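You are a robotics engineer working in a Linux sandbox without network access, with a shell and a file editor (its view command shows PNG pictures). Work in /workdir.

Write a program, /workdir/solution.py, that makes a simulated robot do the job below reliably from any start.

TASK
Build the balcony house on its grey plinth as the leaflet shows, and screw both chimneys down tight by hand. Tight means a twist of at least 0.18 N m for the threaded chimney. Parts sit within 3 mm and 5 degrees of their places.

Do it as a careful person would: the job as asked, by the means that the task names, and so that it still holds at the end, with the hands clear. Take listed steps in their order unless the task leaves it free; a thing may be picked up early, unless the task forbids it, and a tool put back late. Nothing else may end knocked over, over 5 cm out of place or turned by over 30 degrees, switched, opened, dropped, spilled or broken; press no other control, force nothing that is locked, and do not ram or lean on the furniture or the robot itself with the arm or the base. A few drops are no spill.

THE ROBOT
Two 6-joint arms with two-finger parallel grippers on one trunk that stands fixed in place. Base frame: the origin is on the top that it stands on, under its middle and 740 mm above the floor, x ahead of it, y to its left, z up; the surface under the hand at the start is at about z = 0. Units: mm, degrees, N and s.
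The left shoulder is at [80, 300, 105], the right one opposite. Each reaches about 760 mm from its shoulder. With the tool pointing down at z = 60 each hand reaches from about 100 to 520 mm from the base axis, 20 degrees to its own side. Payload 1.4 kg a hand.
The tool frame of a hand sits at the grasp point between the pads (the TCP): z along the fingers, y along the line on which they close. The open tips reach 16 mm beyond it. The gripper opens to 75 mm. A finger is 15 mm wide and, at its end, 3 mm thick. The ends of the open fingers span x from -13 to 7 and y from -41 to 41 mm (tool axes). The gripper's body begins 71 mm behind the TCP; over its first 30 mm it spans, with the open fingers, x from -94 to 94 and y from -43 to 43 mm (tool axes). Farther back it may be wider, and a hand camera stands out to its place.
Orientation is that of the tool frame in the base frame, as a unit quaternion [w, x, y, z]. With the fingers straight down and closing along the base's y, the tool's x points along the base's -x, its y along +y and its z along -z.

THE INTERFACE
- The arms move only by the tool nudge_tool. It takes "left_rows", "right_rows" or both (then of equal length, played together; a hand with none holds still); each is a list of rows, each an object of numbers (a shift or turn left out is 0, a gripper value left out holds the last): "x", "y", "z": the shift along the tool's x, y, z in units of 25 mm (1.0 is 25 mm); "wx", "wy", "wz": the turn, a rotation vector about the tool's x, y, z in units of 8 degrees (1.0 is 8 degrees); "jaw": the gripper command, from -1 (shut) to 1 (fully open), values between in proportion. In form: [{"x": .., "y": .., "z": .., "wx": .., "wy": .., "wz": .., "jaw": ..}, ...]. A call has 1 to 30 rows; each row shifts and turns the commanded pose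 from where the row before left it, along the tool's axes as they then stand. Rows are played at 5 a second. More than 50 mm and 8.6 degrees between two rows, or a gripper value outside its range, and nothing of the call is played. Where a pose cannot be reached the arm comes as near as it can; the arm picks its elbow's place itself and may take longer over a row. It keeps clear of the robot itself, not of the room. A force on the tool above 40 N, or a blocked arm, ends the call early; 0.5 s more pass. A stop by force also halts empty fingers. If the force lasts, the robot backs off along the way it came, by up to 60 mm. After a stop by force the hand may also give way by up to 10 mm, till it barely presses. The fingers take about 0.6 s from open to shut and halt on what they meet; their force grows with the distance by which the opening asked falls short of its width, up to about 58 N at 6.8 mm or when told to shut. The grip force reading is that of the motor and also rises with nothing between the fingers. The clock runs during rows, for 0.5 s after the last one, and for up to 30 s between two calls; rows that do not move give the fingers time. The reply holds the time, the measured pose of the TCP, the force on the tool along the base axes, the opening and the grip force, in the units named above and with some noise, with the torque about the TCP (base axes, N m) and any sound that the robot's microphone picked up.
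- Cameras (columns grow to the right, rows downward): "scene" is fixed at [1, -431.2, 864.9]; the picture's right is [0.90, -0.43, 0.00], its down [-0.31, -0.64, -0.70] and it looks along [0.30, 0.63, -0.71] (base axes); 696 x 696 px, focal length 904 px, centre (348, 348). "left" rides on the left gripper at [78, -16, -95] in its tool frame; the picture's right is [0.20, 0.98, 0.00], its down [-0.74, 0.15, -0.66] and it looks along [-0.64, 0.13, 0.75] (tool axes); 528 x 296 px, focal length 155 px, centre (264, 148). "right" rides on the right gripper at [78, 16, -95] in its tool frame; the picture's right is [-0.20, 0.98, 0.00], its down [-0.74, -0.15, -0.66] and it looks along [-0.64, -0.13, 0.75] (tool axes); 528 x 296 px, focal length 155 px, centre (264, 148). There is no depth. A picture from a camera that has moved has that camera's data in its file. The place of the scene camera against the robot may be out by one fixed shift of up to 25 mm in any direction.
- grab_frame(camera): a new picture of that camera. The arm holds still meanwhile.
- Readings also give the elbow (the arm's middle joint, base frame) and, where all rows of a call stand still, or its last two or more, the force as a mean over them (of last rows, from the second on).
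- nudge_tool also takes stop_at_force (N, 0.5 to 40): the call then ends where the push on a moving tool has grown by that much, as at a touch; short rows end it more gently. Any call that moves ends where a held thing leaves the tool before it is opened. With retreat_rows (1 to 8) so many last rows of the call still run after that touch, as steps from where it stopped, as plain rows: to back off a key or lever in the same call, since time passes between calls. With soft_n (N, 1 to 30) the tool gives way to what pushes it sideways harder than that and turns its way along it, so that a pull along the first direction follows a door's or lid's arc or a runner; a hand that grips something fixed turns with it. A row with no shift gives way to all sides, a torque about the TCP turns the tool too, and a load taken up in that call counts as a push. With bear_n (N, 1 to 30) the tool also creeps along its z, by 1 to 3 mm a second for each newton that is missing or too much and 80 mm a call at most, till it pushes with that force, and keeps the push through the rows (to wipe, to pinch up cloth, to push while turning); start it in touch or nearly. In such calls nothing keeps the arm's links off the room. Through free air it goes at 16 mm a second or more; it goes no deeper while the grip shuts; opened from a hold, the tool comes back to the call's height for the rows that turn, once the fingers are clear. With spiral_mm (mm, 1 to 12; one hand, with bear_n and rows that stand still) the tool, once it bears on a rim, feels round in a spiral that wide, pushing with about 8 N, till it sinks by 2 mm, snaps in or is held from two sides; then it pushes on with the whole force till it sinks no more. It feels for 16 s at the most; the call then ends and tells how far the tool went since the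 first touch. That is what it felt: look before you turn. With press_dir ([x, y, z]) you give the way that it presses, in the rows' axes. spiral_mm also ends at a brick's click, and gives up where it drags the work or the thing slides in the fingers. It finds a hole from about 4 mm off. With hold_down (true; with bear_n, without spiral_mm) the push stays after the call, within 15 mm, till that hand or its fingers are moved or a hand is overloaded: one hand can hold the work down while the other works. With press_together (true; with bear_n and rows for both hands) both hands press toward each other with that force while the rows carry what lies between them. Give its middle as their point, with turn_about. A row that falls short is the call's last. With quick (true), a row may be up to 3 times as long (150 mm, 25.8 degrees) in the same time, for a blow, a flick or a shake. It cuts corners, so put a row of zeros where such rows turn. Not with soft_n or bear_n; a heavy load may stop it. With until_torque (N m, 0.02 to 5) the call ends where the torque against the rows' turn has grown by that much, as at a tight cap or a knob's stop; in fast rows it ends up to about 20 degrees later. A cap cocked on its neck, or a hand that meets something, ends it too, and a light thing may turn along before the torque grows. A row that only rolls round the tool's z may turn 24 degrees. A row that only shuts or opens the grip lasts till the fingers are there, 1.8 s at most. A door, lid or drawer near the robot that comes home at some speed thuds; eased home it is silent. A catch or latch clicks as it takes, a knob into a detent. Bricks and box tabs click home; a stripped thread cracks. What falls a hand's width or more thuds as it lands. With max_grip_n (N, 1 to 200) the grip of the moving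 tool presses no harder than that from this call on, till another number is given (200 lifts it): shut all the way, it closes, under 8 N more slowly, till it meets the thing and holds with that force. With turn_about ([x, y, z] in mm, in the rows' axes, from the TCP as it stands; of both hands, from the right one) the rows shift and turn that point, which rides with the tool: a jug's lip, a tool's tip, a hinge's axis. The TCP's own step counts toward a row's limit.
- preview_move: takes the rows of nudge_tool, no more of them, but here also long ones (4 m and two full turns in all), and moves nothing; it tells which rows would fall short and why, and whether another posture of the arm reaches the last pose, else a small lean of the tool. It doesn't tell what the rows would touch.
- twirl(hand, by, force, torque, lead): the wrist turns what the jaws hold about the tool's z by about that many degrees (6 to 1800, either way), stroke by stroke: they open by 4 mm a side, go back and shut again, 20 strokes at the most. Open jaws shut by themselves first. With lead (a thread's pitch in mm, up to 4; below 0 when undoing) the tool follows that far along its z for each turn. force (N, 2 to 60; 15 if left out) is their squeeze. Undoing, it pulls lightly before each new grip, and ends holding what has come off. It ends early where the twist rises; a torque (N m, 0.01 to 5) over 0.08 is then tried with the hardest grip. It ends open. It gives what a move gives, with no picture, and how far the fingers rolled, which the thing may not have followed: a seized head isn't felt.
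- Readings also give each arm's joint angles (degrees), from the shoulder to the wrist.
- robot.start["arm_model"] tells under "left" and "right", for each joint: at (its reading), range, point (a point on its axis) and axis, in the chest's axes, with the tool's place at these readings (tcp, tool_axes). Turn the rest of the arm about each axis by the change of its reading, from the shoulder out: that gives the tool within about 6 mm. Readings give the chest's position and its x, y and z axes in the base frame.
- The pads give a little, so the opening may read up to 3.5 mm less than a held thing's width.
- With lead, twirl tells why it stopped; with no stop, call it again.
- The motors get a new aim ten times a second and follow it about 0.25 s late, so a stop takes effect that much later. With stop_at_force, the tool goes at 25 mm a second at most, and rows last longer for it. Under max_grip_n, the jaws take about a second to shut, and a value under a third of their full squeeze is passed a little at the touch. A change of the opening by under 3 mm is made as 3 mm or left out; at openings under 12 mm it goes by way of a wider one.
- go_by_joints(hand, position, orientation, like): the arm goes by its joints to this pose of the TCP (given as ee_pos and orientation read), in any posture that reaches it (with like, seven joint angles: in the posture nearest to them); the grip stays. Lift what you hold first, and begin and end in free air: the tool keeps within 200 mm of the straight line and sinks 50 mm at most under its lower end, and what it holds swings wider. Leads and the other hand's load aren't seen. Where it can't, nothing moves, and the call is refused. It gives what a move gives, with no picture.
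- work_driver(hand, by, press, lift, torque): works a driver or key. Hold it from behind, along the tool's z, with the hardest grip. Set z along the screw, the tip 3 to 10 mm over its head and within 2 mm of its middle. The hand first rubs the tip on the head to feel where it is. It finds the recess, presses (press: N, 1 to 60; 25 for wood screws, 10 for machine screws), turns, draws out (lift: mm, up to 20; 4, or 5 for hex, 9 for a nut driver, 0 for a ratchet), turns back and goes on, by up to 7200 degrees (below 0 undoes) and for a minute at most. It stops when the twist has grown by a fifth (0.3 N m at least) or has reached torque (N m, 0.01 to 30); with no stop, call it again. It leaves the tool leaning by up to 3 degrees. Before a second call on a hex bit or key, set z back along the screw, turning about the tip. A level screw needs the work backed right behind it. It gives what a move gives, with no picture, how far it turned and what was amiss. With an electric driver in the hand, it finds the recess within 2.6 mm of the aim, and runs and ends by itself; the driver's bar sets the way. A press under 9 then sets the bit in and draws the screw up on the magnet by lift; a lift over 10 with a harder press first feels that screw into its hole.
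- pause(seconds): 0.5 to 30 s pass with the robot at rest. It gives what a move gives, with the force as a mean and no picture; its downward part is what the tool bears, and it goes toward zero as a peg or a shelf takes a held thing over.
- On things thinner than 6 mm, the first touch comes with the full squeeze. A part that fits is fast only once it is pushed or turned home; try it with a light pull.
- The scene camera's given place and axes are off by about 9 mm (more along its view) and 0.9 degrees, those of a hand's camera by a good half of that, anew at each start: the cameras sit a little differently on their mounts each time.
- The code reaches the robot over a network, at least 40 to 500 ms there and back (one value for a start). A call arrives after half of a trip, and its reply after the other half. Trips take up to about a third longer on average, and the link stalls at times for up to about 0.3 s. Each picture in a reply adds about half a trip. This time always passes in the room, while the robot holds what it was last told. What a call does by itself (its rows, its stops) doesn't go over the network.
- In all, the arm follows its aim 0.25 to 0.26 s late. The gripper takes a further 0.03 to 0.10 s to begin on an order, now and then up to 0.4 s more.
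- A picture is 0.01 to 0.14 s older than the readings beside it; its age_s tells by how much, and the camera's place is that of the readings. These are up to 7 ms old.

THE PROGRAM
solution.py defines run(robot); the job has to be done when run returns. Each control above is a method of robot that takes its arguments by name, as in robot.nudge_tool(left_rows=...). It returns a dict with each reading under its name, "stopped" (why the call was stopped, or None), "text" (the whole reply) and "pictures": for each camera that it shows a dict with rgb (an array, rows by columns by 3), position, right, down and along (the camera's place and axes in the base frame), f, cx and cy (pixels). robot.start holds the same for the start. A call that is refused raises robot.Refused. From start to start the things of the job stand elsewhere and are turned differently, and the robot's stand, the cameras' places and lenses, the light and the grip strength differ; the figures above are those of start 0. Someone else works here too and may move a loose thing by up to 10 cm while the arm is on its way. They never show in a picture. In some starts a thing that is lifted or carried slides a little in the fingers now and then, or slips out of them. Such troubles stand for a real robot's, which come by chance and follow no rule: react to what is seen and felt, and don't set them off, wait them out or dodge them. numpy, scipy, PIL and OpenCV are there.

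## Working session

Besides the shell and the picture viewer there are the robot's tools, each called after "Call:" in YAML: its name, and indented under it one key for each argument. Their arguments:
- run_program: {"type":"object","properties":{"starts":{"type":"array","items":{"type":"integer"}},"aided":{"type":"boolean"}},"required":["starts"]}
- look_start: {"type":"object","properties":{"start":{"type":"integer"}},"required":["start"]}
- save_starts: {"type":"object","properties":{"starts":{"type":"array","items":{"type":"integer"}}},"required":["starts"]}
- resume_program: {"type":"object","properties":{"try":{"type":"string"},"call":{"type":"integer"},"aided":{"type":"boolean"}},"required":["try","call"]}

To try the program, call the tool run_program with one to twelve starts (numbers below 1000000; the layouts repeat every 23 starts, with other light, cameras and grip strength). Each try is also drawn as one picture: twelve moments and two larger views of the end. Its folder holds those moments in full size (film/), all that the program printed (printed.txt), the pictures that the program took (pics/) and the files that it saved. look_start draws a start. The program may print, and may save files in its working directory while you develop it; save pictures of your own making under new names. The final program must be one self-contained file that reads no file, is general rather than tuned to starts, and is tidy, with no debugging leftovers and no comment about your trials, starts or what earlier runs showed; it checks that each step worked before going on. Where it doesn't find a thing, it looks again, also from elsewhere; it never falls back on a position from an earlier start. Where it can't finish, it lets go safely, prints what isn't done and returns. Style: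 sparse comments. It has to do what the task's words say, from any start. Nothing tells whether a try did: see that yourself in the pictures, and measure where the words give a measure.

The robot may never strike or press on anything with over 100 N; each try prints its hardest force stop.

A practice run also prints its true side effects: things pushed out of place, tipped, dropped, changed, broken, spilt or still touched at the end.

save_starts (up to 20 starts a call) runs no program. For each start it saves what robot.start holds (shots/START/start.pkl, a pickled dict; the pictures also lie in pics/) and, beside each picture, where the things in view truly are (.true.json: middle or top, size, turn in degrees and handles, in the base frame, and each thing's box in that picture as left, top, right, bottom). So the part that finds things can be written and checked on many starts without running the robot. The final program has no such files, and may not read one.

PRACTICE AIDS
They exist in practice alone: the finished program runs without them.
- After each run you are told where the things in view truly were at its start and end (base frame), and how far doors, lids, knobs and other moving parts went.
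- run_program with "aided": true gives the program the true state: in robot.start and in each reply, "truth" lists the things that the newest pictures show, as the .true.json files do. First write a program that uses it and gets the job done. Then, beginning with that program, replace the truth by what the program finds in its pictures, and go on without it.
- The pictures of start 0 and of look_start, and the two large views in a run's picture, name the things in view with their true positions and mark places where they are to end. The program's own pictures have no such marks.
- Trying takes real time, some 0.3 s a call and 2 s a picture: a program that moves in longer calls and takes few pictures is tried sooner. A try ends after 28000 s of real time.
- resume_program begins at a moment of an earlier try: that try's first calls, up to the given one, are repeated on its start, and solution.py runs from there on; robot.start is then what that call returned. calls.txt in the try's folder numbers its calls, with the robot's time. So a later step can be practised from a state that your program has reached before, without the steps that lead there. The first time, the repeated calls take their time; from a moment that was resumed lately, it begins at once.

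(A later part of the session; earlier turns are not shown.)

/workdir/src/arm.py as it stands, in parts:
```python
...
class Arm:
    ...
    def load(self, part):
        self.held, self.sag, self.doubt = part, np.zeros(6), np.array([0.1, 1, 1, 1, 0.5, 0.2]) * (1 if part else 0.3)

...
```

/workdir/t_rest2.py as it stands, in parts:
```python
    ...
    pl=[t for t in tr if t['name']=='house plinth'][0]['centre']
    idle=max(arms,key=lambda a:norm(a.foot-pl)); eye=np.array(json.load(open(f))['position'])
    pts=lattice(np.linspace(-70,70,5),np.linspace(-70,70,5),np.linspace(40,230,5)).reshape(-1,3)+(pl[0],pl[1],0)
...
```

Call:
run_program:
  starts: [82,83,84,85,86,87,88,89,90,91,92,93]

```text
start 82: the program ran to its end; ended at 1168 s after 889 calls; force stops 0; side effects: none; picture: runs/025_start82/film.png
truly, at the start (base frame, mm): house plinth middle [412.0, -198.0, 106.0], turned 57.0 degrees; ground storey middle [142.0, 91.0, 35.0], turned -96.0 degrees; balcony floor middle [283.0, 15.0, 9.0], turned 30.0 degrees; upper storey middle [542.0, 107.0, 36.0], turned -20.0 degrees; tiled roof middle [326.0, 234.0, 18.0], turned -86.0 degrees; house door middle [430.0, -405.0, 38.0], turned -90.0 degrees; balcony shutter middle [430.0, -347.0, 38.0], turned -90.0 degrees; balcony shutter middle [430.0, -463.0, 38.0], turned -90.0 degrees; baluster middle [418.0, -499.0, 20.0], turned 15.0 degrees; baluster middle [282.0, -262.0, 20.0], turned -77.0 degrees; baluster middle [235.0, -399.0, 20.0], turned 28.0 degrees; baluster middle [260.0, -332.0, 20.0], turned 66.0 degrees; handrail middle [426.0, 4.0, 6.0], turned -80.0 degrees; threaded chimney middle [160.0, -216.0, 15.0], turned 9.0 degrees; threaded chimney middle [238.0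, -287.0, 15.0], turned 13.0 degrees; lacquer tin middle [490.0, 345.0, 31.0], turned -90.0 degrees
truly, at the end (base frame, mm): house plinth middle [402.0, -194.0, 106.0], turned -19.0 degrees; ground storey middle [411.0, -168.0, 55.0], turned -18.0 degrees; balcony floor middle [404.0, -188.0, 99.0], turned -19.0 degrees; upper storey middle [412.0, -167.0, 133.0], turned -19.0 degrees; tiled roof middle [412.0, -167.0, 187.0], turned 161.0 degrees; baluster middle [340.0, -206.0, 118.0], turned -120.0 degrees; handrail middle [392.0, -224.0, 135.0], turned 161.0 degrees; threaded chimney middle [454.0, -182.0, 220.0], turned -115.0 degrees; threaded chimney middle [369.0, -153.0, 220.0], turned 66.0 degrees; bus bonnet middle [222.0, -605.0, 14.0], turned -90.0 degrees; wheel set middle [225.0, -688.0, 20.0], turned -90.0 degrees; wheel set middle [317.0, -688.0, 20.0], turned -90.0 degrees; bus roof middle [380.0, -605.0, 13.0], turned 0.0 degrees; bus bumper middle [407.0, -686.0, 7.0], turned -90.0 degrees; bus chassis middle [215.0, -880.0, 19.0], turned -90.0 degrees
Setback: the upper storey is not where it was
The house is built and both chimneys are tight.

start 83: the program ran to its end; ended at 1166 s after 842 calls; force stops 0; side effects: none; picture: runs/025_start83/film.png
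truly, at the start (base frame, mm): house plinth middle [368.0, 197.0, 106.0], turned -93.0 degrees; ground storey middle [201.0, 561.0, 35.0], turned 173.0 degrees; balcony floor middle [274.0, 391.0, 9.0], turned 135.0 degrees; upper storey middle [461.0, 388.0, 36.0], turned -82.0 degrees; tiled roof middle [410.0, 606.0, 18.0], turned 98.0 degrees; house door middle [430.0, -5.0, 38.0], turned -90.0 degrees; balcony shutter middle [430.0, 53.0, 38.0], turned -90.0 degrees; balcony shutter middle [430.0, -63.0, 38.0], turned -90.0 degrees; baluster middle [351.0, -123.0, 20.0], turned 25.0 degrees; baluster middle [228.0, 17.0, 20.0], turned -69.0 degrees; baluster middle [234.0, 91.0, 20.0], turned -5.0 degrees; baluster middle [482.0, 195.0, 20.0], turned 133.0 degrees; handrail middle [395.0, 400.0, 6.0], turned -91.0 degrees; threaded chimney middle [186.0, 160.0, 15.0], turned -41.0 degrees; threaded chimney middle [253.0, 129.0, 15.0], turned 164.0 degrees; bus bumper middle [407.0, -286.0, 7.0], turned -90.0 degrees
truly, at the end (base frame, mm): house plinth middle [393.0, 210.0, 106.0], turned -54.0 degrees; ground storey middle [416.0, 226.0, 55.0], turned -55.0 degrees; balcony floor middle [397.0, 213.0, 99.0], turned -54.0 degrees; upper storey middle [415.0, 227.0, 133.0], turned -55.0 degrees; tiled roof middle [415.0, 228.0, 187.0], turned -55.0 degrees; house door middle [404.0, 217.0, 57.0], turned -55.0 degrees; balcony shutter middle [385.0, 243.0, 133.0], turned -56.0 degrees; balcony shutter middle [420.0, 194.0, 133.0], turned -57.0 degrees; baluster middle [377.0, 177.0, 118.0], turned 41.0 degrees; baluster middle [356.0, 207.0, 118.0], turned 110.0 degrees; baluster middle [335.0, 235.0, 118.0], turned 5.0 degrees; baluster middle [398.0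, 148.0, 118.0], turned 96.0 degrees; handrail middle [367.0, 192.0, 135.0], turned -54.0 degrees; threaded chimney middle [442.0, 190.0, 220.0], turned 32.0 degrees; threaded chimney middle [389.0, 263.0, 220.0], turned 122.0 degrees
The house is built and both chimneys are tight.

start 84: the program ran to its end; ended at 1091 s after 792 calls; force stops 0; side effects: none; picture: runs/025_start84/film.png
truly, at the start (base frame, mm): house plinth middle [338.0, -190.0, 106.0], turned -94.0 degrees; ground storey middle [114.0, -45.0, 35.0], turned 85.0 degrees; balcony floor middle [312.0, 5.0, 9.0], turned -90.0 degrees; upper storey middle [470.0, 8.0, 36.0], turned -99.0 degrees; tiled roof middle [401.0, 199.0, 18.0], turned -128.0 degrees; house door middle [430.0, -405.0, 38.0], turned -90.0 degrees; balcony shutter middle [430.0, -347.0, 38.0], turned -90.0 degrees; balcony shutter middle [430.0, -463.0, 38.0], turned -90.0 degrees; baluster middle [167.0, -341.0, 20.0], turned -171.0 degrees; baluster middle [488.0, -267.0, 20.0], turned -130.0 degrees; baluster middle [235.0, -200.0, 20.0], turned 101.0 degrees; baluster middle [490.0, -235.0, 20.0], turned -168.0 degrees; handrail middle [398.0, 12.0, 6.0], turned -85.0 degrees; threaded chimney middle [180.0, -161.0, 15.0], turned -97.0 degrees; threaded chimney middle [188.0, -258.0, 15.0], turned 87.0 degrees; lacquer tin middle [490.0, 345.0, 31.0], turned -90.0 degrees
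truly, at the end (base frame, mm): house plinth middle [387.0, -182.0, 106.0], turned -125.0 degrees; ground storey middle [410.0, -198.0, 55.0], turned -126.0 degrees; balcony floor middle [390.0, -186.0, 99.0], turned -125.0 degrees; upper storey middle [409.0, -198.0, 133.0], turned -125.0 degrees; tiled roof middle [409.0, -198.0, 187.0], turned -125.0 degrees; house door middle [398.0, -189.0, 57.0], turned -125.0 degrees; balcony shutter middle [414.0, -165.0, 133.0], turned -125.0 degrees; balcony shutter middle [380.0, -214.0, 133.0], turned -125.0 degrees; baluster middle [328.0, -208.0, 118.0], turned 36.0 degrees; baluster middle [349.0, -179.0, 118.0], turned -122.0 degrees; baluster middle [370.0, -150.0, 118.0], turned 98.0 degrees; baluster middle [391.0, -120.0, 118.0], turned 175.0 degrees; handrail middle [360.0, -164.0, 135.0], turned -125.0 degrees; threaded chimney middle [436.0, -162.0, 220.0], turned -128.0 degrees; threaded chimney middle [384.0, -235.0, 220.0], turned -38.0 degrees; bus bonnet middle [222.0, -605.0, 14.0], turned -90.0 degrees
The house is built and both chimneys are tight.

start 85: the program ran to its end; ended at 3142 s after 1252 calls; force stops 0; side effects: house upper on the floor; picture: runs/025_start85/film.png
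truly, at the start (base frame, mm): house plinth middle [423.0, -189.0, 106.0], turned 11.0 degrees; ground storey middle [250.0, 163.0, 35.0], turned 5.0 degrees; balcony floor middle [195.0, 9.0, 9.0], turned -62.0 degrees; upper storey middle [581.0, 168.0, 36.0], turned -96.0 degrees; tiled roof middle [256.0, 286.0, 18.0], turned 6.0 degrees; house door middle [430.0, -405.0, 38.0], turned -90.0 degrees; balcony shutter middle [430.0, -347.0, 38.0], turned -90.0 degrees; balcony shutter middle [430.0, -463.0, 38.0], turned -90.0 degrees; baluster middle [504.0, -323.0, 20.0], turned 152.0 degrees; baluster middle [310.0, -303.0, 20.0], turned 42.0 degrees; baluster middle [278.0, -139.0, 20.0], turned 172.0 degrees; baluster middle [496.0, -470.0, 20.0], turned 22.0 degrees; handrail middle [233.0, -208.0, 6.0], turned 171.0 degrees; threaded chimney middle [206.0, -141.0, 15.0], turned -26.0 degrees; threaded chimney middle [163.0, -286.0, 15.0], turned 88.0 degrees; lacquer tin middle [490.0, 345.0, 31.0], turned -90.0 degrees
truly, at the end (base frame, mm): house plinth middle [424.0, -192.0, 106.0], turned -17.0 degrees; ground storey middle [432.0, -165.0, 55.0], turned -16.0 degrees; balcony floor middle [424.0, -187.0, 99.0], turned -16.0 degrees; tiled roof middle [256.0, 286.0, 18.0], turned 6.0 degrees; balcony shutter middle [430.0, -347.0, 38.0], turned -90.0 degrees; balcony shutter middle [430.0, -463.0, 38.0], turned -90.0 degrees; baluster middle [310.0, -303.0, 20.0], turned 42.0 degrees; baluster middle [278.0, -139.0, 20.0], turned 172.0 degrees; baluster middle [496.0, -470.0, 20.0], turned 22.0 degrees; handrail middle [233.0, -208.0, 6.0], turned 171.0 degrees; threaded chimney middle [206.0, -141.0, 15.0], turned -26.0 degrees; threaded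 chimney middle [163.0, -286.0, 15.0], turned 88.0 degrees; bus bonnet middle [222.0, -605.0, 14.0], turned -90.0 degrees; wheel set middle [225.0, -688.0, 20.0], turned -90.0 degrees; wheel set middle [317.0, -688.0, 20.0], turned -90.0 degrees; bus roof middle [380.0, -605.0, 13.0], turned 0.0 degrees
Setback: something is under the upper storey
Setback: the upper storey is not where it was
Setback: the upper storey is not to be found
Setback: the upper storey is not to be found
Setback: the upper storey is not to be found
Setback: the upper storey is not to be found
Setback: the upper storey is not to be found
Setback: the upper storey lay where it could not be gripped
Setback: the upper storey is not to be found
Setback: the left arm fell short of its aim
Setback: the left arm fell short of its aim
Setback: the left arm fell short of its aim
Setback: the left arm fell short of its aim
Not done: upper storey not fitted, shutter not fitted, shutter not fitted, baluster not fitted, baluster not fitted, baluster not fitted, baluster not fitted, handrail not fitted, roof not fitted, chimney not fitted, chimney not fitted

start 86: the program ran to its end; ended at 1054 s after 805 calls; force stops 0; side effects: none; picture: runs/025_start86/film.png
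truly, at the start (base frame, mm): house plinth middle [385.0, 102.0, 106.0], turned -92.0 degrees; ground storey middle [271.0, 468.0, 35.0], turned 158.0 degrees; balcony floor middle [307.0, 310.0, 9.0], turned -93.0 degrees; upper storey middle [471.0, 292.0, 36.0], turned -90.0 degrees; tiled roof middle [593.0, 463.0, 18.0], turned 164.0 degrees; house door middle [430.0, -105.0, 38.0], turned -90.0 degrees; balcony shutter middle [430.0, -47.0, 38.0], turned -90.0 degrees; balcony shutter middle [430.0, -163.0, 38.0], turned -90.0 degrees; baluster middle [278.0, 138.0, 20.0], turned 19.0 degrees; baluster middle [491.0, 112.0, 20.0], turned 45.0 degrees; baluster middle [473.0, -4.0, 20.0], turned 87.0 degrees; handrail middle [396.0, 290.0, 6.0], turned 84.0 degrees; threaded chimney middle [160.0, 89.0, 15.0], turned 148.0 degrees; threaded chimney middle [191.0, 25.0, 15.0], turned 91.0 degrees; bus roof middle [380.0, -305.0, 13.0], turned 0.0 degrees; bus bumper middle [407.0, -386.0, 7.0], turned -90.0 degrees
truly, at the end (base frame, mm): house plinth middle [377.0, 100.0, 106.0], turned -73.0 degrees; ground storey middle [404.0, 107.0, 55.0], turned -73.0 degrees; balcony floor middle [383.0, 102.0, 99.0], turned -73.0 degrees; upper storey middle [403.0, 108.0, 133.0], turned -73.0 degrees; tiled roof middle [404.0, 107.0, 187.0], turned 107.0 degrees; house door middle [390.0, 103.0, 57.0], turned -73.0 degrees; balcony shutter middle [380.0, 132.0, 133.0], turned -73.0 degrees; balcony shutter middle [397.0, 74.0, 133.0], turned -73.0 degrees; baluster middle [363.0, 41.0, 118.0], turned -106.0 degrees; baluster middle [332.0, 144.0, 118.0], turned 16.0 degrees; baluster middle [342.0, 108.0, 118.0], turned 56.0 degrees; baluster middle [353.0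, 74.0, 118.0], turned 2.0 degrees; handrail middle [348.0, 92.0, 135.0], turned 107.0 degrees; threaded chimney middle [417.0, 65.0, 220.0], turned -165.0 degrees; threaded chimney middle [391.0, 151.0, 220.0], turned 159.0 degrees; lacquer tin middle [490.0, 645.0, 31.0], turned -90.0 degrees
Setback: a part has been moved
The house is built and both chimneys are tight.

start 87: the program ran to its end; ended at 1052 s after 813 calls; force stops 0; side effects: none; picture: runs/025_start87/film.png
truly, at the start (base frame, mm): house plinth middle [353.0, 82.0, 106.0], turned -71.0 degrees; ground storey middle [180.0, 473.0, 35.0], turned 131.0 degrees; balcony floor middle [313.0, 306.0, 9.0], turned 18.0 degrees; upper storey middle [513.0, 414.0, 36.0], turned 27.0 degrees; tiled roof middle [359.0, 522.0, 18.0], turned 77.0 degrees; house door middle [430.0, -105.0, 38.0], turned -90.0 degrees; balcony shutter middle [430.0, -47.0, 38.0], turned -90.0 degrees; balcony shutter middle [430.0, -163.0, 38.0], turned -90.0 degrees; baluster middle [341.0, 212.0, 20.0], turned -137.0 degrees; baluster middle [205.0, 167.0, 20.0], turned -24.0 degrees; baluster middle [243.0, 47.0, 20.0], turned 88.0 degrees; baluster middle [253.0, -158.0, 20.0], turned -77.0 degrees; handrail middle [486.0, 241.0, 6.0], turned -90.0 degrees; threaded chimney middle [198.0, 96.0, 15.0], turned 52.0 degrees; threaded chimney middle [148.0, 85.0, 15.0], turned 82.0 degrees; bus roof middle [380.0, -305.0, 13.0], turned 0.0 degrees
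truly, at the end (base frame, mm): house plinth middle [352.0, 84.0, 106.0], turned -73.0 degrees; ground storey middle [379.0, 91.0, 55.0], turned -73.0 degrees; balcony floor middle [358.0, 86.0, 99.0], turned -73.0 degrees; upper storey middle [379.0, 92.0, 133.0], turned -73.0 degrees; tiled roof middle [379.0, 92.0, 187.0], turned -73.0 degrees; house door middle [365.0, 86.0, 57.0], turned -73.0 degrees; balcony shutter middle [356.0, 115.0, 133.0], turned -73.0 degrees; balcony shutter middle [373.0, 58.0, 133.0], turned -73.0 degrees; baluster middle [307.0, 126.0, 118.0], turned -131.0 degrees; baluster middle [328.0, 57.0, 118.0], turned 89.0 degrees; baluster middle [317.0, 93.0, 118.0], turned 84.0 degrees; baluster middle [338.0, 23.0, 118.0], turned -77.0 degrees; handrail middle [322.0, 75.0, 135.0], turned -73.0 degrees; threaded chimney middle [366.0, 135.0, 220.0], turned 14.0 degrees; threaded chimney middle [392.0, 49.0, 220.0], turned 125.0 degrees; wheel set middle [317.0, -388.0, 20.0], turned -90.0 degrees
The house is built and both chimneys are tight.

start 88: the program ran to its end; ended at 1040 s after 836 calls; force stops 0; side effects: none; picture: runs/025_start88/film.png
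truly, at the start (base frame, mm): house plinth middle [445.0, -217.0, 106.0], turned -108.0 degrees; ground storey middle [273.0, 269.0, 35.0], turned 137.0 degrees; balcony floor middle [266.0, -21.0, 9.0], turned -97.0 degrees; upper storey middle [479.0, -11.0, 36.0], turned 70.0 degrees; tiled roof middle [525.0, 189.0, 18.0], turned 152.0 degrees; house door middle [430.0, -405.0, 38.0], turned -90.0 degrees; balcony shutter middle [430.0, -347.0, 38.0], turned -90.0 degrees; balcony shutter middle [430.0, -463.0, 38.0], turned -90.0 degrees; baluster middle [224.0, -509.0, 20.0], turned -92.0 degrees; baluster middle [308.0, -326.0, 20.0], turned 136.0 degrees; baluster middle [394.0, -520.0, 20.0], turned 128.0 degrees; baluster middle [512.0, -397.0, 20.0], turned 162.0 degrees; handrail middle [374.0, 3.0, 6.0], turned -84.0 degrees; threaded chimney middle [276.0, -185.0, 15.0], turned 98.0 degrees; threaded chimney middle [242.0, -371.0, 15.0], turned -32.0 degrees; bus bonnet middle [222.0, -605.0, 14.0], turned -90.0 degrees
truly, at the end (base frame, mm): house plinth middle [405.0, -199.0, 106.0], turned -128.0 degrees; ground storey middle [428.0, -216.0, 55.0], turned -128.0 degrees; balcony floor middle [409.0, -202.0, 99.0], turned -128.0 degrees; upper storey middle [427.0, -216.0, 133.0], turned -128.0 degrees; tiled roof middle [426.0, -216.0, 187.0], turned 52.0 degrees; balcony shutter middle [434.0, -184.0, 133.0], turned -128.0 degrees; balcony shutter middle [396.0, -230.0, 133.0], turned -128.0 degrees; baluster middle [346.0, -222.0, 118.0], turned -158.0 degrees; baluster middle [412.0, -137.0, 118.0], turned 172.0 degrees; baluster middle [368.0, -193.0, 118.0], turned -164.0 degrees; baluster middle [390.0, -165.0, 118.0], turned -156.0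 degrees; handrail middle [379.0, -179.0, 135.0], turned -128.0 degrees; threaded chimney middle [455.0, -181.0, 220.0], turned 100.0 degrees; threaded chimney middle [399.0, -252.0, 220.0], turned -82.0 degrees; bus bonnet middle [222.0, -605.0, 14.0], turned -90.0 degrees; wheel set middle [225.0, -688.0, 20.0], turned -90.0 degrees
The house is built and both chimneys are tight.

start 89: the program ran to its end; ended at 1034 s after 879 calls; force stops 0; side effects: none; picture: runs/025_start89/film.png
truly, at the start (base frame, mm): house plinth middle [402.0, 219.0, 106.0], turned -93.0 degrees; ground storey middle [279.0, 659.0, 35.0], turned -66.0 degrees; balcony floor middle [216.0, 393.0, 9.0], turned 98.0 degrees; upper storey middle [418.0, 444.0, 36.0], turned 27.0 degrees; tiled roof middle [531.0, 576.0, 18.0], turned 3.0 degrees; house door middle [430.0, -5.0, 38.0], turned -90.0 degrees; balcony shutter middle [430.0, 53.0, 38.0], turned -90.0 degrees; balcony shutter middle [430.0, -63.0, 38.0], turned -90.0 degrees; baluster middle [273.0, 182.0, 20.0], turned -117.0 degrees; baluster middle [235.0, 161.0, 20.0], turned -60.0 degrees; baluster middle [272.0, 75.0, 20.0], turned 136.0 degrees; baluster middle [502.0, -38.0, 20.0], turned 71.0 degrees; handrail middle [500.0, 222.0, 6.0], turned 82.0 degrees; threaded chimney middle [297.0, 266.0, 15.0], turned -108.0 degrees; threaded chimney middle [248.0, 20.0, 15.0], turned 105.0 degrees; bus bumper middle [407.0, -286.0, 7.0], turned -90.0 degrees
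truly, at the end (base frame, mm): house plinth middle [417.0, 210.0, 106.0], turned -54.0 degrees; ground storey middle [440.0, 226.0, 55.0], turned -54.0 degrees; balcony floor middle [421.0, 213.0, 99.0], turned -54.0 degrees; upper storey middle [440.0, 225.0, 133.0], turned -54.0 degrees; tiled roof middle [440.0, 227.0, 187.0], turned -54.0 degrees; house door middle [428.0, 217.0, 57.0], turned -54.0 degrees; balcony shutter middle [410.0, 240.0, 133.0], turned -54.0 degrees; balcony shutter middle [445.0, 193.0, 133.0], turned -55.0 degrees; baluster middle [359.0, 234.0, 118.0], turned 25.0 degrees; baluster middle [380.0, 205.0, 118.0], turned 100.0 degrees; baluster middle [401.0, 176.0, 118.0], turned 151.0 degrees; baluster middle [423.0, 147.0, 118.0], turned 64.0 degrees; handrail middle [391.0, 191.0, 135.0], turned -54.0 degrees; threaded chimney middle [413.0, 263.0, 220.0], turned -95.0 degrees; threaded chimney middle [466.0, 190.0, 220.0], turned 161.0 degrees
The house is built and both chimneys are tight.

start 90: the program ran to its end; ended at 1029 s after 760 calls; force stops 0; side effects: none; picture: runs/025_start90/film.png
truly, at the start (base frame, mm): house plinth middle [413.0, 201.0, 106.0], turned -176.0 degrees; ground storey middle [199.0, 516.0, 35.0], turned 80.0 degrees; balcony floor middle [376.0, 398.0, 9.0], turned -87.0 degrees; upper storey middle [547.0, 550.0, 36.0], turned 112.0 degrees; tiled roof middle [391.0, 596.0, 18.0], turned 111.0 degrees; house door middle [430.0, -5.0, 38.0], turned -90.0 degrees; balcony shutter middle [430.0, 53.0, 38.0], turned -90.0 degrees; balcony shutter middle [430.0, -63.0, 38.0], turned -90.0 degrees; baluster middle [293.0, 12.0, 20.0], turned -14.0 degrees; baluster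 middle [482.0, 82.0, 20.0], turned 43.0 degrees; baluster middle [349.0, -130.0, 20.0], turned -22.0 degrees; baluster middle [455.0, -109.0, 20.0], turned -92.0 degrees; handrail middle [169.0, 228.0, 6.0], turned 86.0 degrees; threaded chimney middle [289.0, 289.0, 15.0], turned -142.0 degrees; threaded chimney middle [245.0, 195.0, 15.0], turned -22.0 degrees; bus bumper middle [407.0, -286.0, 7.0], turned -90.0 degrees
truly, at the end (base frame, mm): house plinth middle [397.0, 206.0, 106.0], turned -161.0 degrees; ground storey middle [406.0, 179.0, 55.0], turned -162.0 degrees; balcony floor middle [398.0, 200.0, 99.0], turned -162.0 degrees; upper storey middle [405.0, 180.0, 133.0], turned -161.0 degrees; tiled roof middle [405.0, 180.0, 187.0], turned 19.0 degrees; house door middle [402.0, 194.0, 57.0], turned -162.0 degrees; balcony shutter middle [430.0, 203.0, 133.0], turned -161.0 degrees; balcony shutter middle [371.0, 184.0, 133.0], turned -161.0 degrees; baluster middle [404.0, 241.0, 118.0], turned -111.0 degrees; baluster middle [438.0, 253.0, 118.0], turned 56.0 degrees; baluster middle [369.0, 230.0, 118.0], turned -47.0 degrees; handrail middle [387.0, 236.0, 135.0], turned -162.0 degrees; threaded chimney middle [448.0, 194.0, 220.0], turned -119.0 degrees; threaded chimney middle [363.0, 164.0, 220.0], turned 14.0 degrees
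Setback: a part has been moved
The house is built and both chimneys are tight.

start 91: the program ran to its end; ended at 1098 s after 794 calls; force stops 0; side effects: none; picture: runs/025_start91/film.png
truly, at the start (base frame, mm): house plinth middle [425.0, 123.0, 106.0], turned 16.0 degrees; ground storey middle [89.0, 445.0, 35.0], turned 130.0 degrees; balcony floor middle [314.0, 325.0, 9.0], turned -86.0 degrees; upper storey middle [426.0, 319.0, 36.0], turned -107.0 degrees; tiled roof middle [368.0, 531.0, 18.0], turned -90.0 degrees; house door middle [430.0, -105.0, 38.0], turned -90.0 degrees; balcony shutter middle [430.0, -47.0, 38.0], turned -90.0 degrees; balcony shutter middle [430.0, -163.0, 38.0], turned -90.0 degrees; baluster middle [309.0, -164.0, 20.0], turned 96.0 degrees; baluster middle [275.0, 69.0, 20.0], turned -6.0 degrees; baluster middle [492.0, -78.0, 20.0], turned -165.0 degrees; baluster middle [513.0, -145.0, 20.0], turned -69.0 degrees; handrail middle [453.0, -2.0, 6.0], turned -7.0 degrees; threaded chimney middle [216.0, 144.0, 15.0], turned 125.0 degrees; threaded chimney middle [285.0, 206.0, 15.0], turned 13.0 degrees; bus roof middle [380.0, -305.0, 13.0], turned 0.0 degrees
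truly, at the end (base frame, mm): house plinth middle [423.0, 138.0, 106.0], turned -67.0 degrees; ground storey middle [448.0, 149.0, 55.0], turned -67.0 degrees; balcony floor middle [428.0, 141.0, 99.0], turned -67.0 degrees; upper storey middle [448.0, 150.0, 133.0], turned -66.0 degrees; tiled roof middle [448.0, 149.0, 187.0], turned 113.0 degrees; house door middle [434.0, 144.0, 57.0], turned -66.0 degrees; balcony shutter middle [422.0, 170.0, 133.0], turned -66.0 degrees; balcony shutter middle [446.0, 117.0, 133.0], turned -66.0 degrees; baluster middle [415.0, 77.0, 118.0], turned 102.0 degrees; baluster middle [371.0, 176.0, 118.0], turned -3.0 degrees; baluster middle [386.0, 143.0, 118.0], turned -139.0 degrees; baluster middle [400.0, 110.0, 118.0], turned -89.0 degrees; handrail middle [394.0, 126.0, 135.0], turned -66.0 degrees; threaded chimney middle [467.0, 108.0, 220.0], turned 64.0 degrees; threaded chimney middle [431.0, 191.0, 220.0], turned -71.0 degrees; bus chassis middle [215.0, -580.0, 19.0], turned -90.0 degrees
The house is built and both chimneys are tight.

start 92: the program ran to its end; ended at 1108 s after 855 calls; force stops 0; side effects: none; picture: runs/025_start92/film.png
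truly, at the start (base frame, mm): house plinth middle [428.0, 203.0, 106.0], turned 176.0 degrees; ground storey middle [123.0, 483.0, 35.0], turned 105.0 degrees; balcony floor middle [238.0, 409.0, 9.0], turned -92.0 degrees; upper storey middle [452.0, 362.0, 36.0], turned -54.0 degrees; tiled roof middle [484.0, 558.0, 18.0], turned -113.0 degrees; house door middle [430.0, -5.0, 38.0], turned -90.0 degrees; balcony shutter middle [430.0, 53.0, 38.0], turned -90.0 degrees; balcony shutter middle [430.0, -63.0, 38.0], turned -90.0 degrees; baluster middle [303.0, 235.0, 20.0], turned -113.0 degrees; baluster middle [239.0, 127.0, 20.0], turned -104.0 degrees; baluster middle [501.0, 4.0, 20.0], turned 94.0 degrees; baluster middle [465.0, 81.0, 20.0], turned -96.0 degrees; handrail middle [160.0, 680.0, 6.0], turned -125.0 degrees; threaded chimney middle [216.0, 249.0, 15.0], turned 14.0 degrees; threaded chimney middle [298.0, 35.0, 15.0], turned -2.0 degrees; bus bumper middle [407.0, -286.0, 7.0], turned -90.0 degrees
truly, at the end (base frame, mm): house plinth middle [420.0, 182.0, 106.0], turned -166.0 degrees; ground storey middle [426.0, 155.0, 55.0], turned -165.0 degrees; balcony floor middle [420.0, 176.0, 99.0], turned -165.0 degrees; upper storey middle [427.0, 155.0, 133.0], turned -166.0 degrees; tiled roof middle [426.0, 154.0, 187.0], turned -166.0 degrees; house door middle [423.0, 169.0, 57.0], turned -165.0 degrees; balcony shutter middle [451.0, 176.0, 133.0], turned -166.0 degrees; balcony shutter middle [394.0, 161.0, 133.0], turned -166.0 degrees; baluster middle [428.0, 216.0, 118.0], turned -84.0 degrees; baluster middle [394.0, 207.0, 118.0], turned 78.0 degrees; baluster middle [359.0, 198.0, 118.0], turned 115.0 degrees; baluster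 middle [463.0, 225.0, 118.0], turned -109.0 degrees; handrail middle [411.0, 212.0, 135.0], turned -166.0 degrees; threaded chimney middle [383.0, 144.0, 220.0], turned -81.0 degrees; threaded chimney middle [470.0, 166.0, 220.0], turned -34.0 degrees; bus chassis middle [215.0, -480.0, 19.0], turned -90.0 degrees
The house is built and both chimneys are tight.

start 93: the program ran to its end; ended at 1432 s after 1114 calls; force stops 0; side effects: none; picture: runs/025_start93/film.png
truly, at the start (base frame, mm): house plinth middle [384.0, -216.0, 106.0], turned -91.0 degrees; ground storey middle [114.0, -7.0, 35.0], turned 96.0 degrees; balcony floor middle [348.0, 7.0, 9.0], turned -92.0 degrees; upper storey middle [498.0, -169.0, 36.0], turned -94.0 degrees; tiled roof middle [513.0, 127.0, 18.0], turned 30.0 degrees; house door middle [430.0, -405.0, 38.0], turned -90.0 degrees; balcony shutter middle [430.0, -347.0, 38.0], turned -90.0 degrees; balcony shutter middle [430.0, -463.0, 38.0], turned -90.0 degrees; baluster middle [557.0, -494.0, 20.0], turned 163.0 degrees; baluster middle [497.0, -320.0, 20.0], turned -62.0 degrees; baluster middle [271.0, -176.0, 20.0], turned -49.0 degrees; baluster middle [605.0, -444.0, 20.0], turned 168.0 degrees; handrail middle [338.0, 185.0, 6.0], turned 119.0 degrees; threaded chimney middle [244.0, -223.0, 15.0], turned 150.0 degrees; threaded chimney middle [285.0, -363.0, 15.0], turned 92.0 degrees; lacquer tin middle [490.0, 345.0, 31.0], turned -90.0 degrees
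truly, at the end (base frame, mm): house plinth middle [393.0, -194.0, 106.0], turned -124.0 degrees; ground storey middle [415.0, -210.0, 55.0], turned -124.0 degrees; balcony floor middle [397.0, -197.0, 99.0], turned -124.0 degrees; upper storey middle [415.0, -210.0, 133.0], turned -123.0 degrees; tiled roof middle [415.0, -210.0, 187.0], turned 56.0 degrees; house door middle [403.0, -201.0, 57.0], turned -124.0 degrees; balcony shutter middle [418.0, -176.0, 133.0], turned -123.0 degrees; balcony shutter middle [386.0, -225.0, 133.0], turned -123.0 degrees; baluster middle [356.0, -192.0, 118.0], turned -138.0 degrees; baluster middle [375.0, -161.0, 118.0], turned -40.0 degrees; baluster middle [396.0, -132.0, 118.0], turned -35.0 degrees; baluster middle [336.0, -221.0, 118.0], turned -120.0 degrees; handrail middle [366.0, -177.0, 135.0], turned 56.0 degrees; threaded chimney middle [441.0, -172.0, 220.0], turned 66.0 degrees; threaded chimney middle [391.0, -247.0, 220.0], turned 60.0 degrees; bus bonnet middle [222.0, -605.0, 14.0], turned -90.0 degrees
Setback: a part has been moved
Setback: the baluster is not to be found
The house is built and both chimneys are tight.
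```

View /workdir/runs/025_start85/film.png

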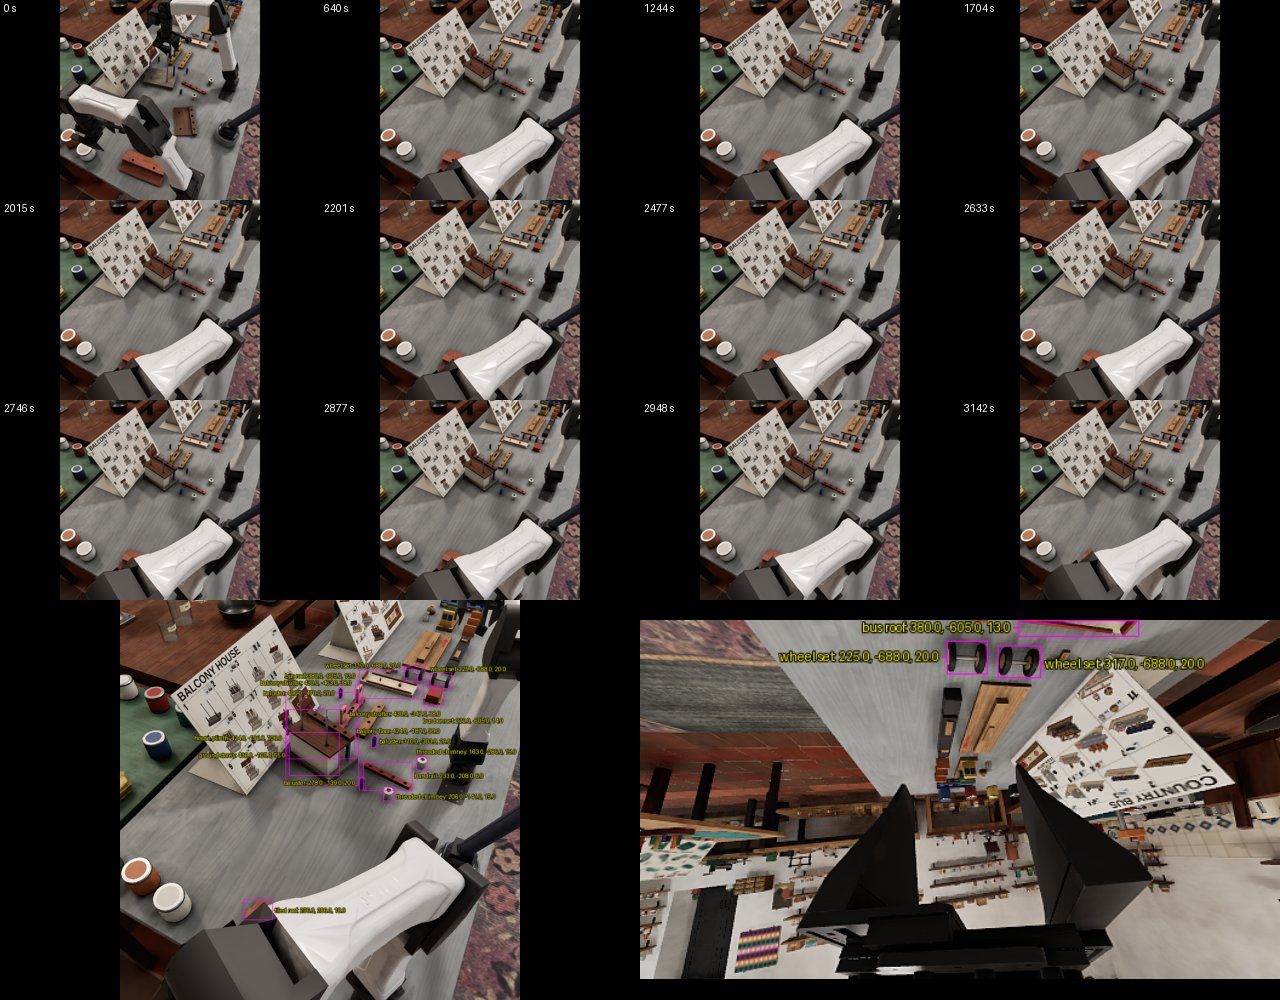

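```bash
cd /workdir; ls runs/025_start85 runs/025_start85/film; sed -n 225,330p runs/025_start85/calls.txt | cut -c1-170
```

```text
runs/025_start85:
calls.txt
film
film.png
pics
printed.txt
solution.py

runs/025_start85/film:
00_0s.png
01_640s.png
02_1244s.png
03_1704s.png
04_2015s.png
05_2201s.png
06_2477s.png
07_2633s.png
08_2746s.png
09_2877s.png
10_2948s.png
11_3142s.png
225 402.6 s grab_frame
226 404.3 s nudge_tool
227 405.3 s nudge_tool
228 407.1 s nudge_tool
229 408.7 s nudge_tool
230 409.0 s grab_frame
231 416.3 s nudge_tool
232 416.8 s grab_frame
233 418.2 s nudge_tool
234 419.7 s nudge_tool
235 420.8 s nudge_tool
236 422.3 s nudge_tool
237 422.6 s grab_frame
238 428.2 s nudge_tool
239 428.5 s grab_frame
240 429.9 s nudge_tool
241 431.4 s nudge_tool
242 432.5 s nudge_tool
243 433.8 s nudge_tool
244 435.6 s nudge_tool
245 436.0 s grab_frame
246 437.4 s nudge_tool
247 439.3 s nudge_tool
248 442.1 s nudge_tool
249 442.6 s grab_frame
250 445.7 s nudge_tool
251 446.1 s grab_frame
252 452.0 s nudge_tool
253 452.4 s grab_frame
254 457.9 s nudge_tool
255 458.2 s grab_frame
256 462.2 s nudge_tool
257 462.5 s grab_frame
258 468.0 s nudge_tool
259 468.4 s grab_frame
260 477.9 s nudge_tool
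261 478.2 s grab_frame
262 483.1 s nudge_tool
263 483.4 s grab_frame
264 488.4 s nudge_tool
265 488.8 s grab_frame
266 491.2 s nudge_tool
267 491.6 s grab_frame
268 496.6 s nudge_tool
269 497.0 s grab_frame
270 501.6 s nudge_tool
271 502.0 s grab_frame
272 513.2 s nudge_tool
273 513.6 s grab_frame
274 518.5 s nudge_tool
275 518.9 s grab_frame
276 520.9 s nudge_tool
277 521.3 s grab_frame
278 527.4 s nudge_tool
279 527.7 s grab_frame
280 528.3 s grab_frame
281 531.0 s nudge_tool
282 531.5 s grab_frame
283 538.3 s nudge_tool
284 538.7 s grab_frame
285 547.6 s nudge_tool
286 548.0 s grab_frame
287 550.2 s nudge_tool
288 550.6 s grab_frame
289 553.7 s nudge_tool
290 554.0 s grab_frame
291 560.5 s nudge_tool
292 560.9 s grab_frame
293 573.6 s nudge_tool
294 574.0 s grab_frame
295 576.8 s nudge_tool
296 577.2 s grab_frame
297 577.8 s grab_frame
298 584.2 s nudge_tool
299 584.7 s grab_frame
300 587.6 s nudge_tool
301 587.9 s grab_frame
302 590.0 s nudge_tool
303 590.4 s grab_frame
304 597.4 s nudge_tool
305 598.7 s nudge_tool
306 599.1 s grab_frame
307 611.1 s nudge_tool
308 611.4 s grab_frame
309 614.9 s nudge_tool
310 615.3 s grab_frame
311 622.3 s nudge_tool
312 622.7 s grab_frame
313 626.3 s nudge_tool
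314 626.7 s grab_frame
315 627.3 s grab_frame
316 634.3 s nudge_tool
317 635.5 s nudge_tool
318 635.9 s grab_frame
319 639.9 s nudge_tool
320 640.3 s grab_frame
321 650.9 s nudge_tool
322 651.2 s grab_frame
323 657.1 s nudge_tool
324 657.5 s grab_frame
325 659.6 s nudge_tool
326 660.0 s grab_frame
327 663.6 s nudge_tool
328 664.0 s grab_frame
329 671.4 s nudge_tool
330 671.8 s grab_frame
```

```bash
cd /workdir && ls runs/025_start85/pics | grep png | sed -n 95,135p | tr '\n' ' '; cat > /tmp/m.py <<'EOF'
import sys,glob,json,cv2,numpy as np
d,a,b=sys.argv[1],int(sys.argv[2]),int(sys.argv[3]); T=[]
for f in sorted(glob.glob(f'/workdir/runs/{d}/pics/*.png'),key=lambda s:int(s.split('/')[-1].split('_')[0])):
    n=int(f.split('/')[-1].split('_')[0])
    if a<=n<=b:
        im=cv2.imread(f); j=json.load(open(f[:-3]+'json'))
        if im.shape[0]>400: im=np.pad(cv2.resize(im,(296,296)),((0,0),(0,232),(0,0)))
        im=cv2.resize(im,(528,296)); cv2.putText(im,f.split('/')[-1][:-4]+' '+str(np.round(j['position']).astype(int)),(5,18),0,0.55,(0,255,0),2); T.append(im)
while len(T)%3: T.append(0*T[0])
cv2.imwrite('/workdir/v/m.jpg',np.vstack([np.hstack(T[k:k+3]) for k in range(0,len(T),3)]))
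EOF
cp /tmp/m.py seq.py; awk '$1<=249 && /grab/' runs/025_start85/calls.txt | wc -l
```

```text
1108_scene.png 1110_left.png 1112_left.png 1114_left.png 1116_left.png 1118_left.png 1120_scene.png 1122_right.png 1124_right.png 1126_scene.png 1128_right.png 1130_right.png 1132_right.png 1134_right.png 1136_right.png 1138_scene.png 113_left.png 1140_left.png 1142_left.png 1144_left.png 1146_left.png 1148_left.png 1150_scene.png 1152_left.png 1154_left.png 1157_left.png 1159_left.png 115_left.png 1161_left.png 1163_scene.png 1165_left.png 1168_left.png 1170_left.png 1172_scene.png 1174_left.png 1176_left.png 1178_left.png 1180_left.png 1182_left.png 1184_scene.png 1186_left.png 90
```

```bash
cd /workdir && python seq.py 025_start85 219 253; sed -n 212,226p runs/025_start85/calls.txt
```

```text
212 381.8 s nudge_tool
213 383.0 s nudge_tool
214 384.7 s nudge_tool
215 385.1 s grab_frame
216 385.7 s grab_frame
217 390.8 s nudge_tool
218 396.2 s nudge_tool
219 396.6 s grab_frame
220 398.3 s nudge_tool
221 399.4 s nudge_tool
222 400.4 s nudge_tool
223 401.5 s nudge_tool
224 401.9 s grab_frame
225 402.6 s grab_frame
226 404.3 s nudge_tool
```

View /workdir/v/m.jpg

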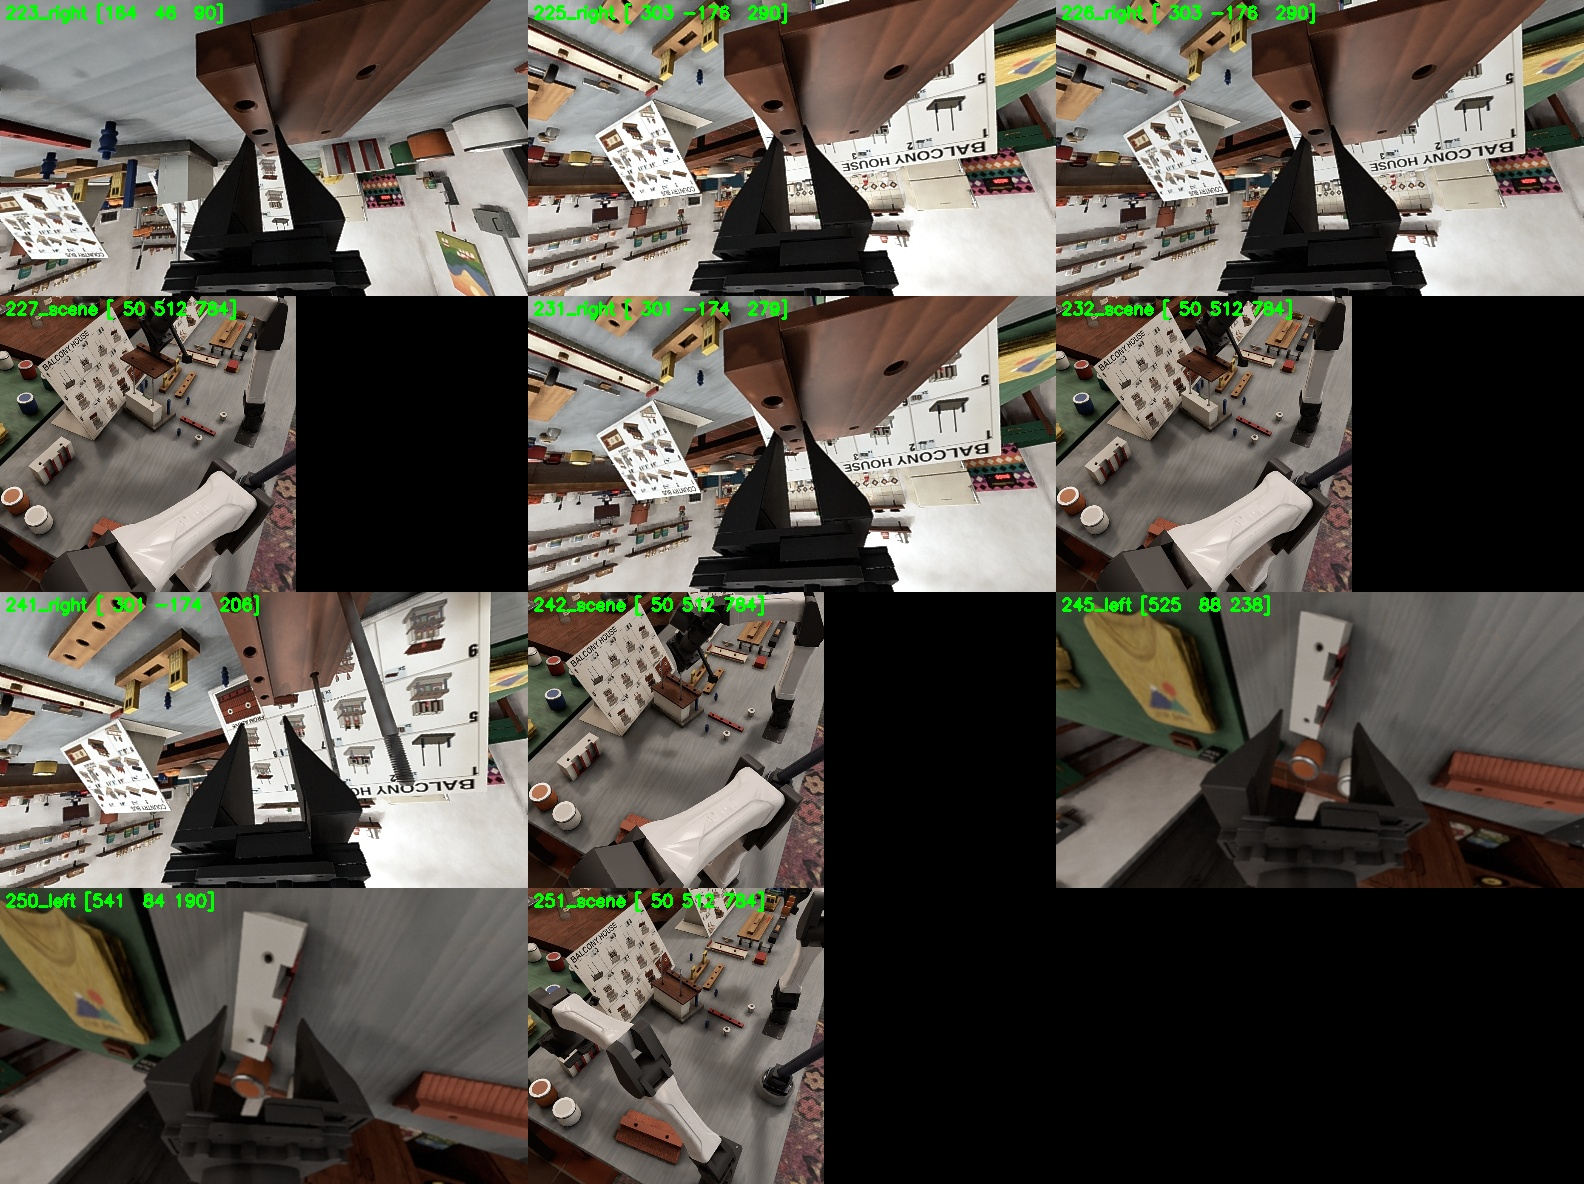

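```bash
cd /workdir && python seq.py 025_start85 252 284
```

```text
(no output)
```

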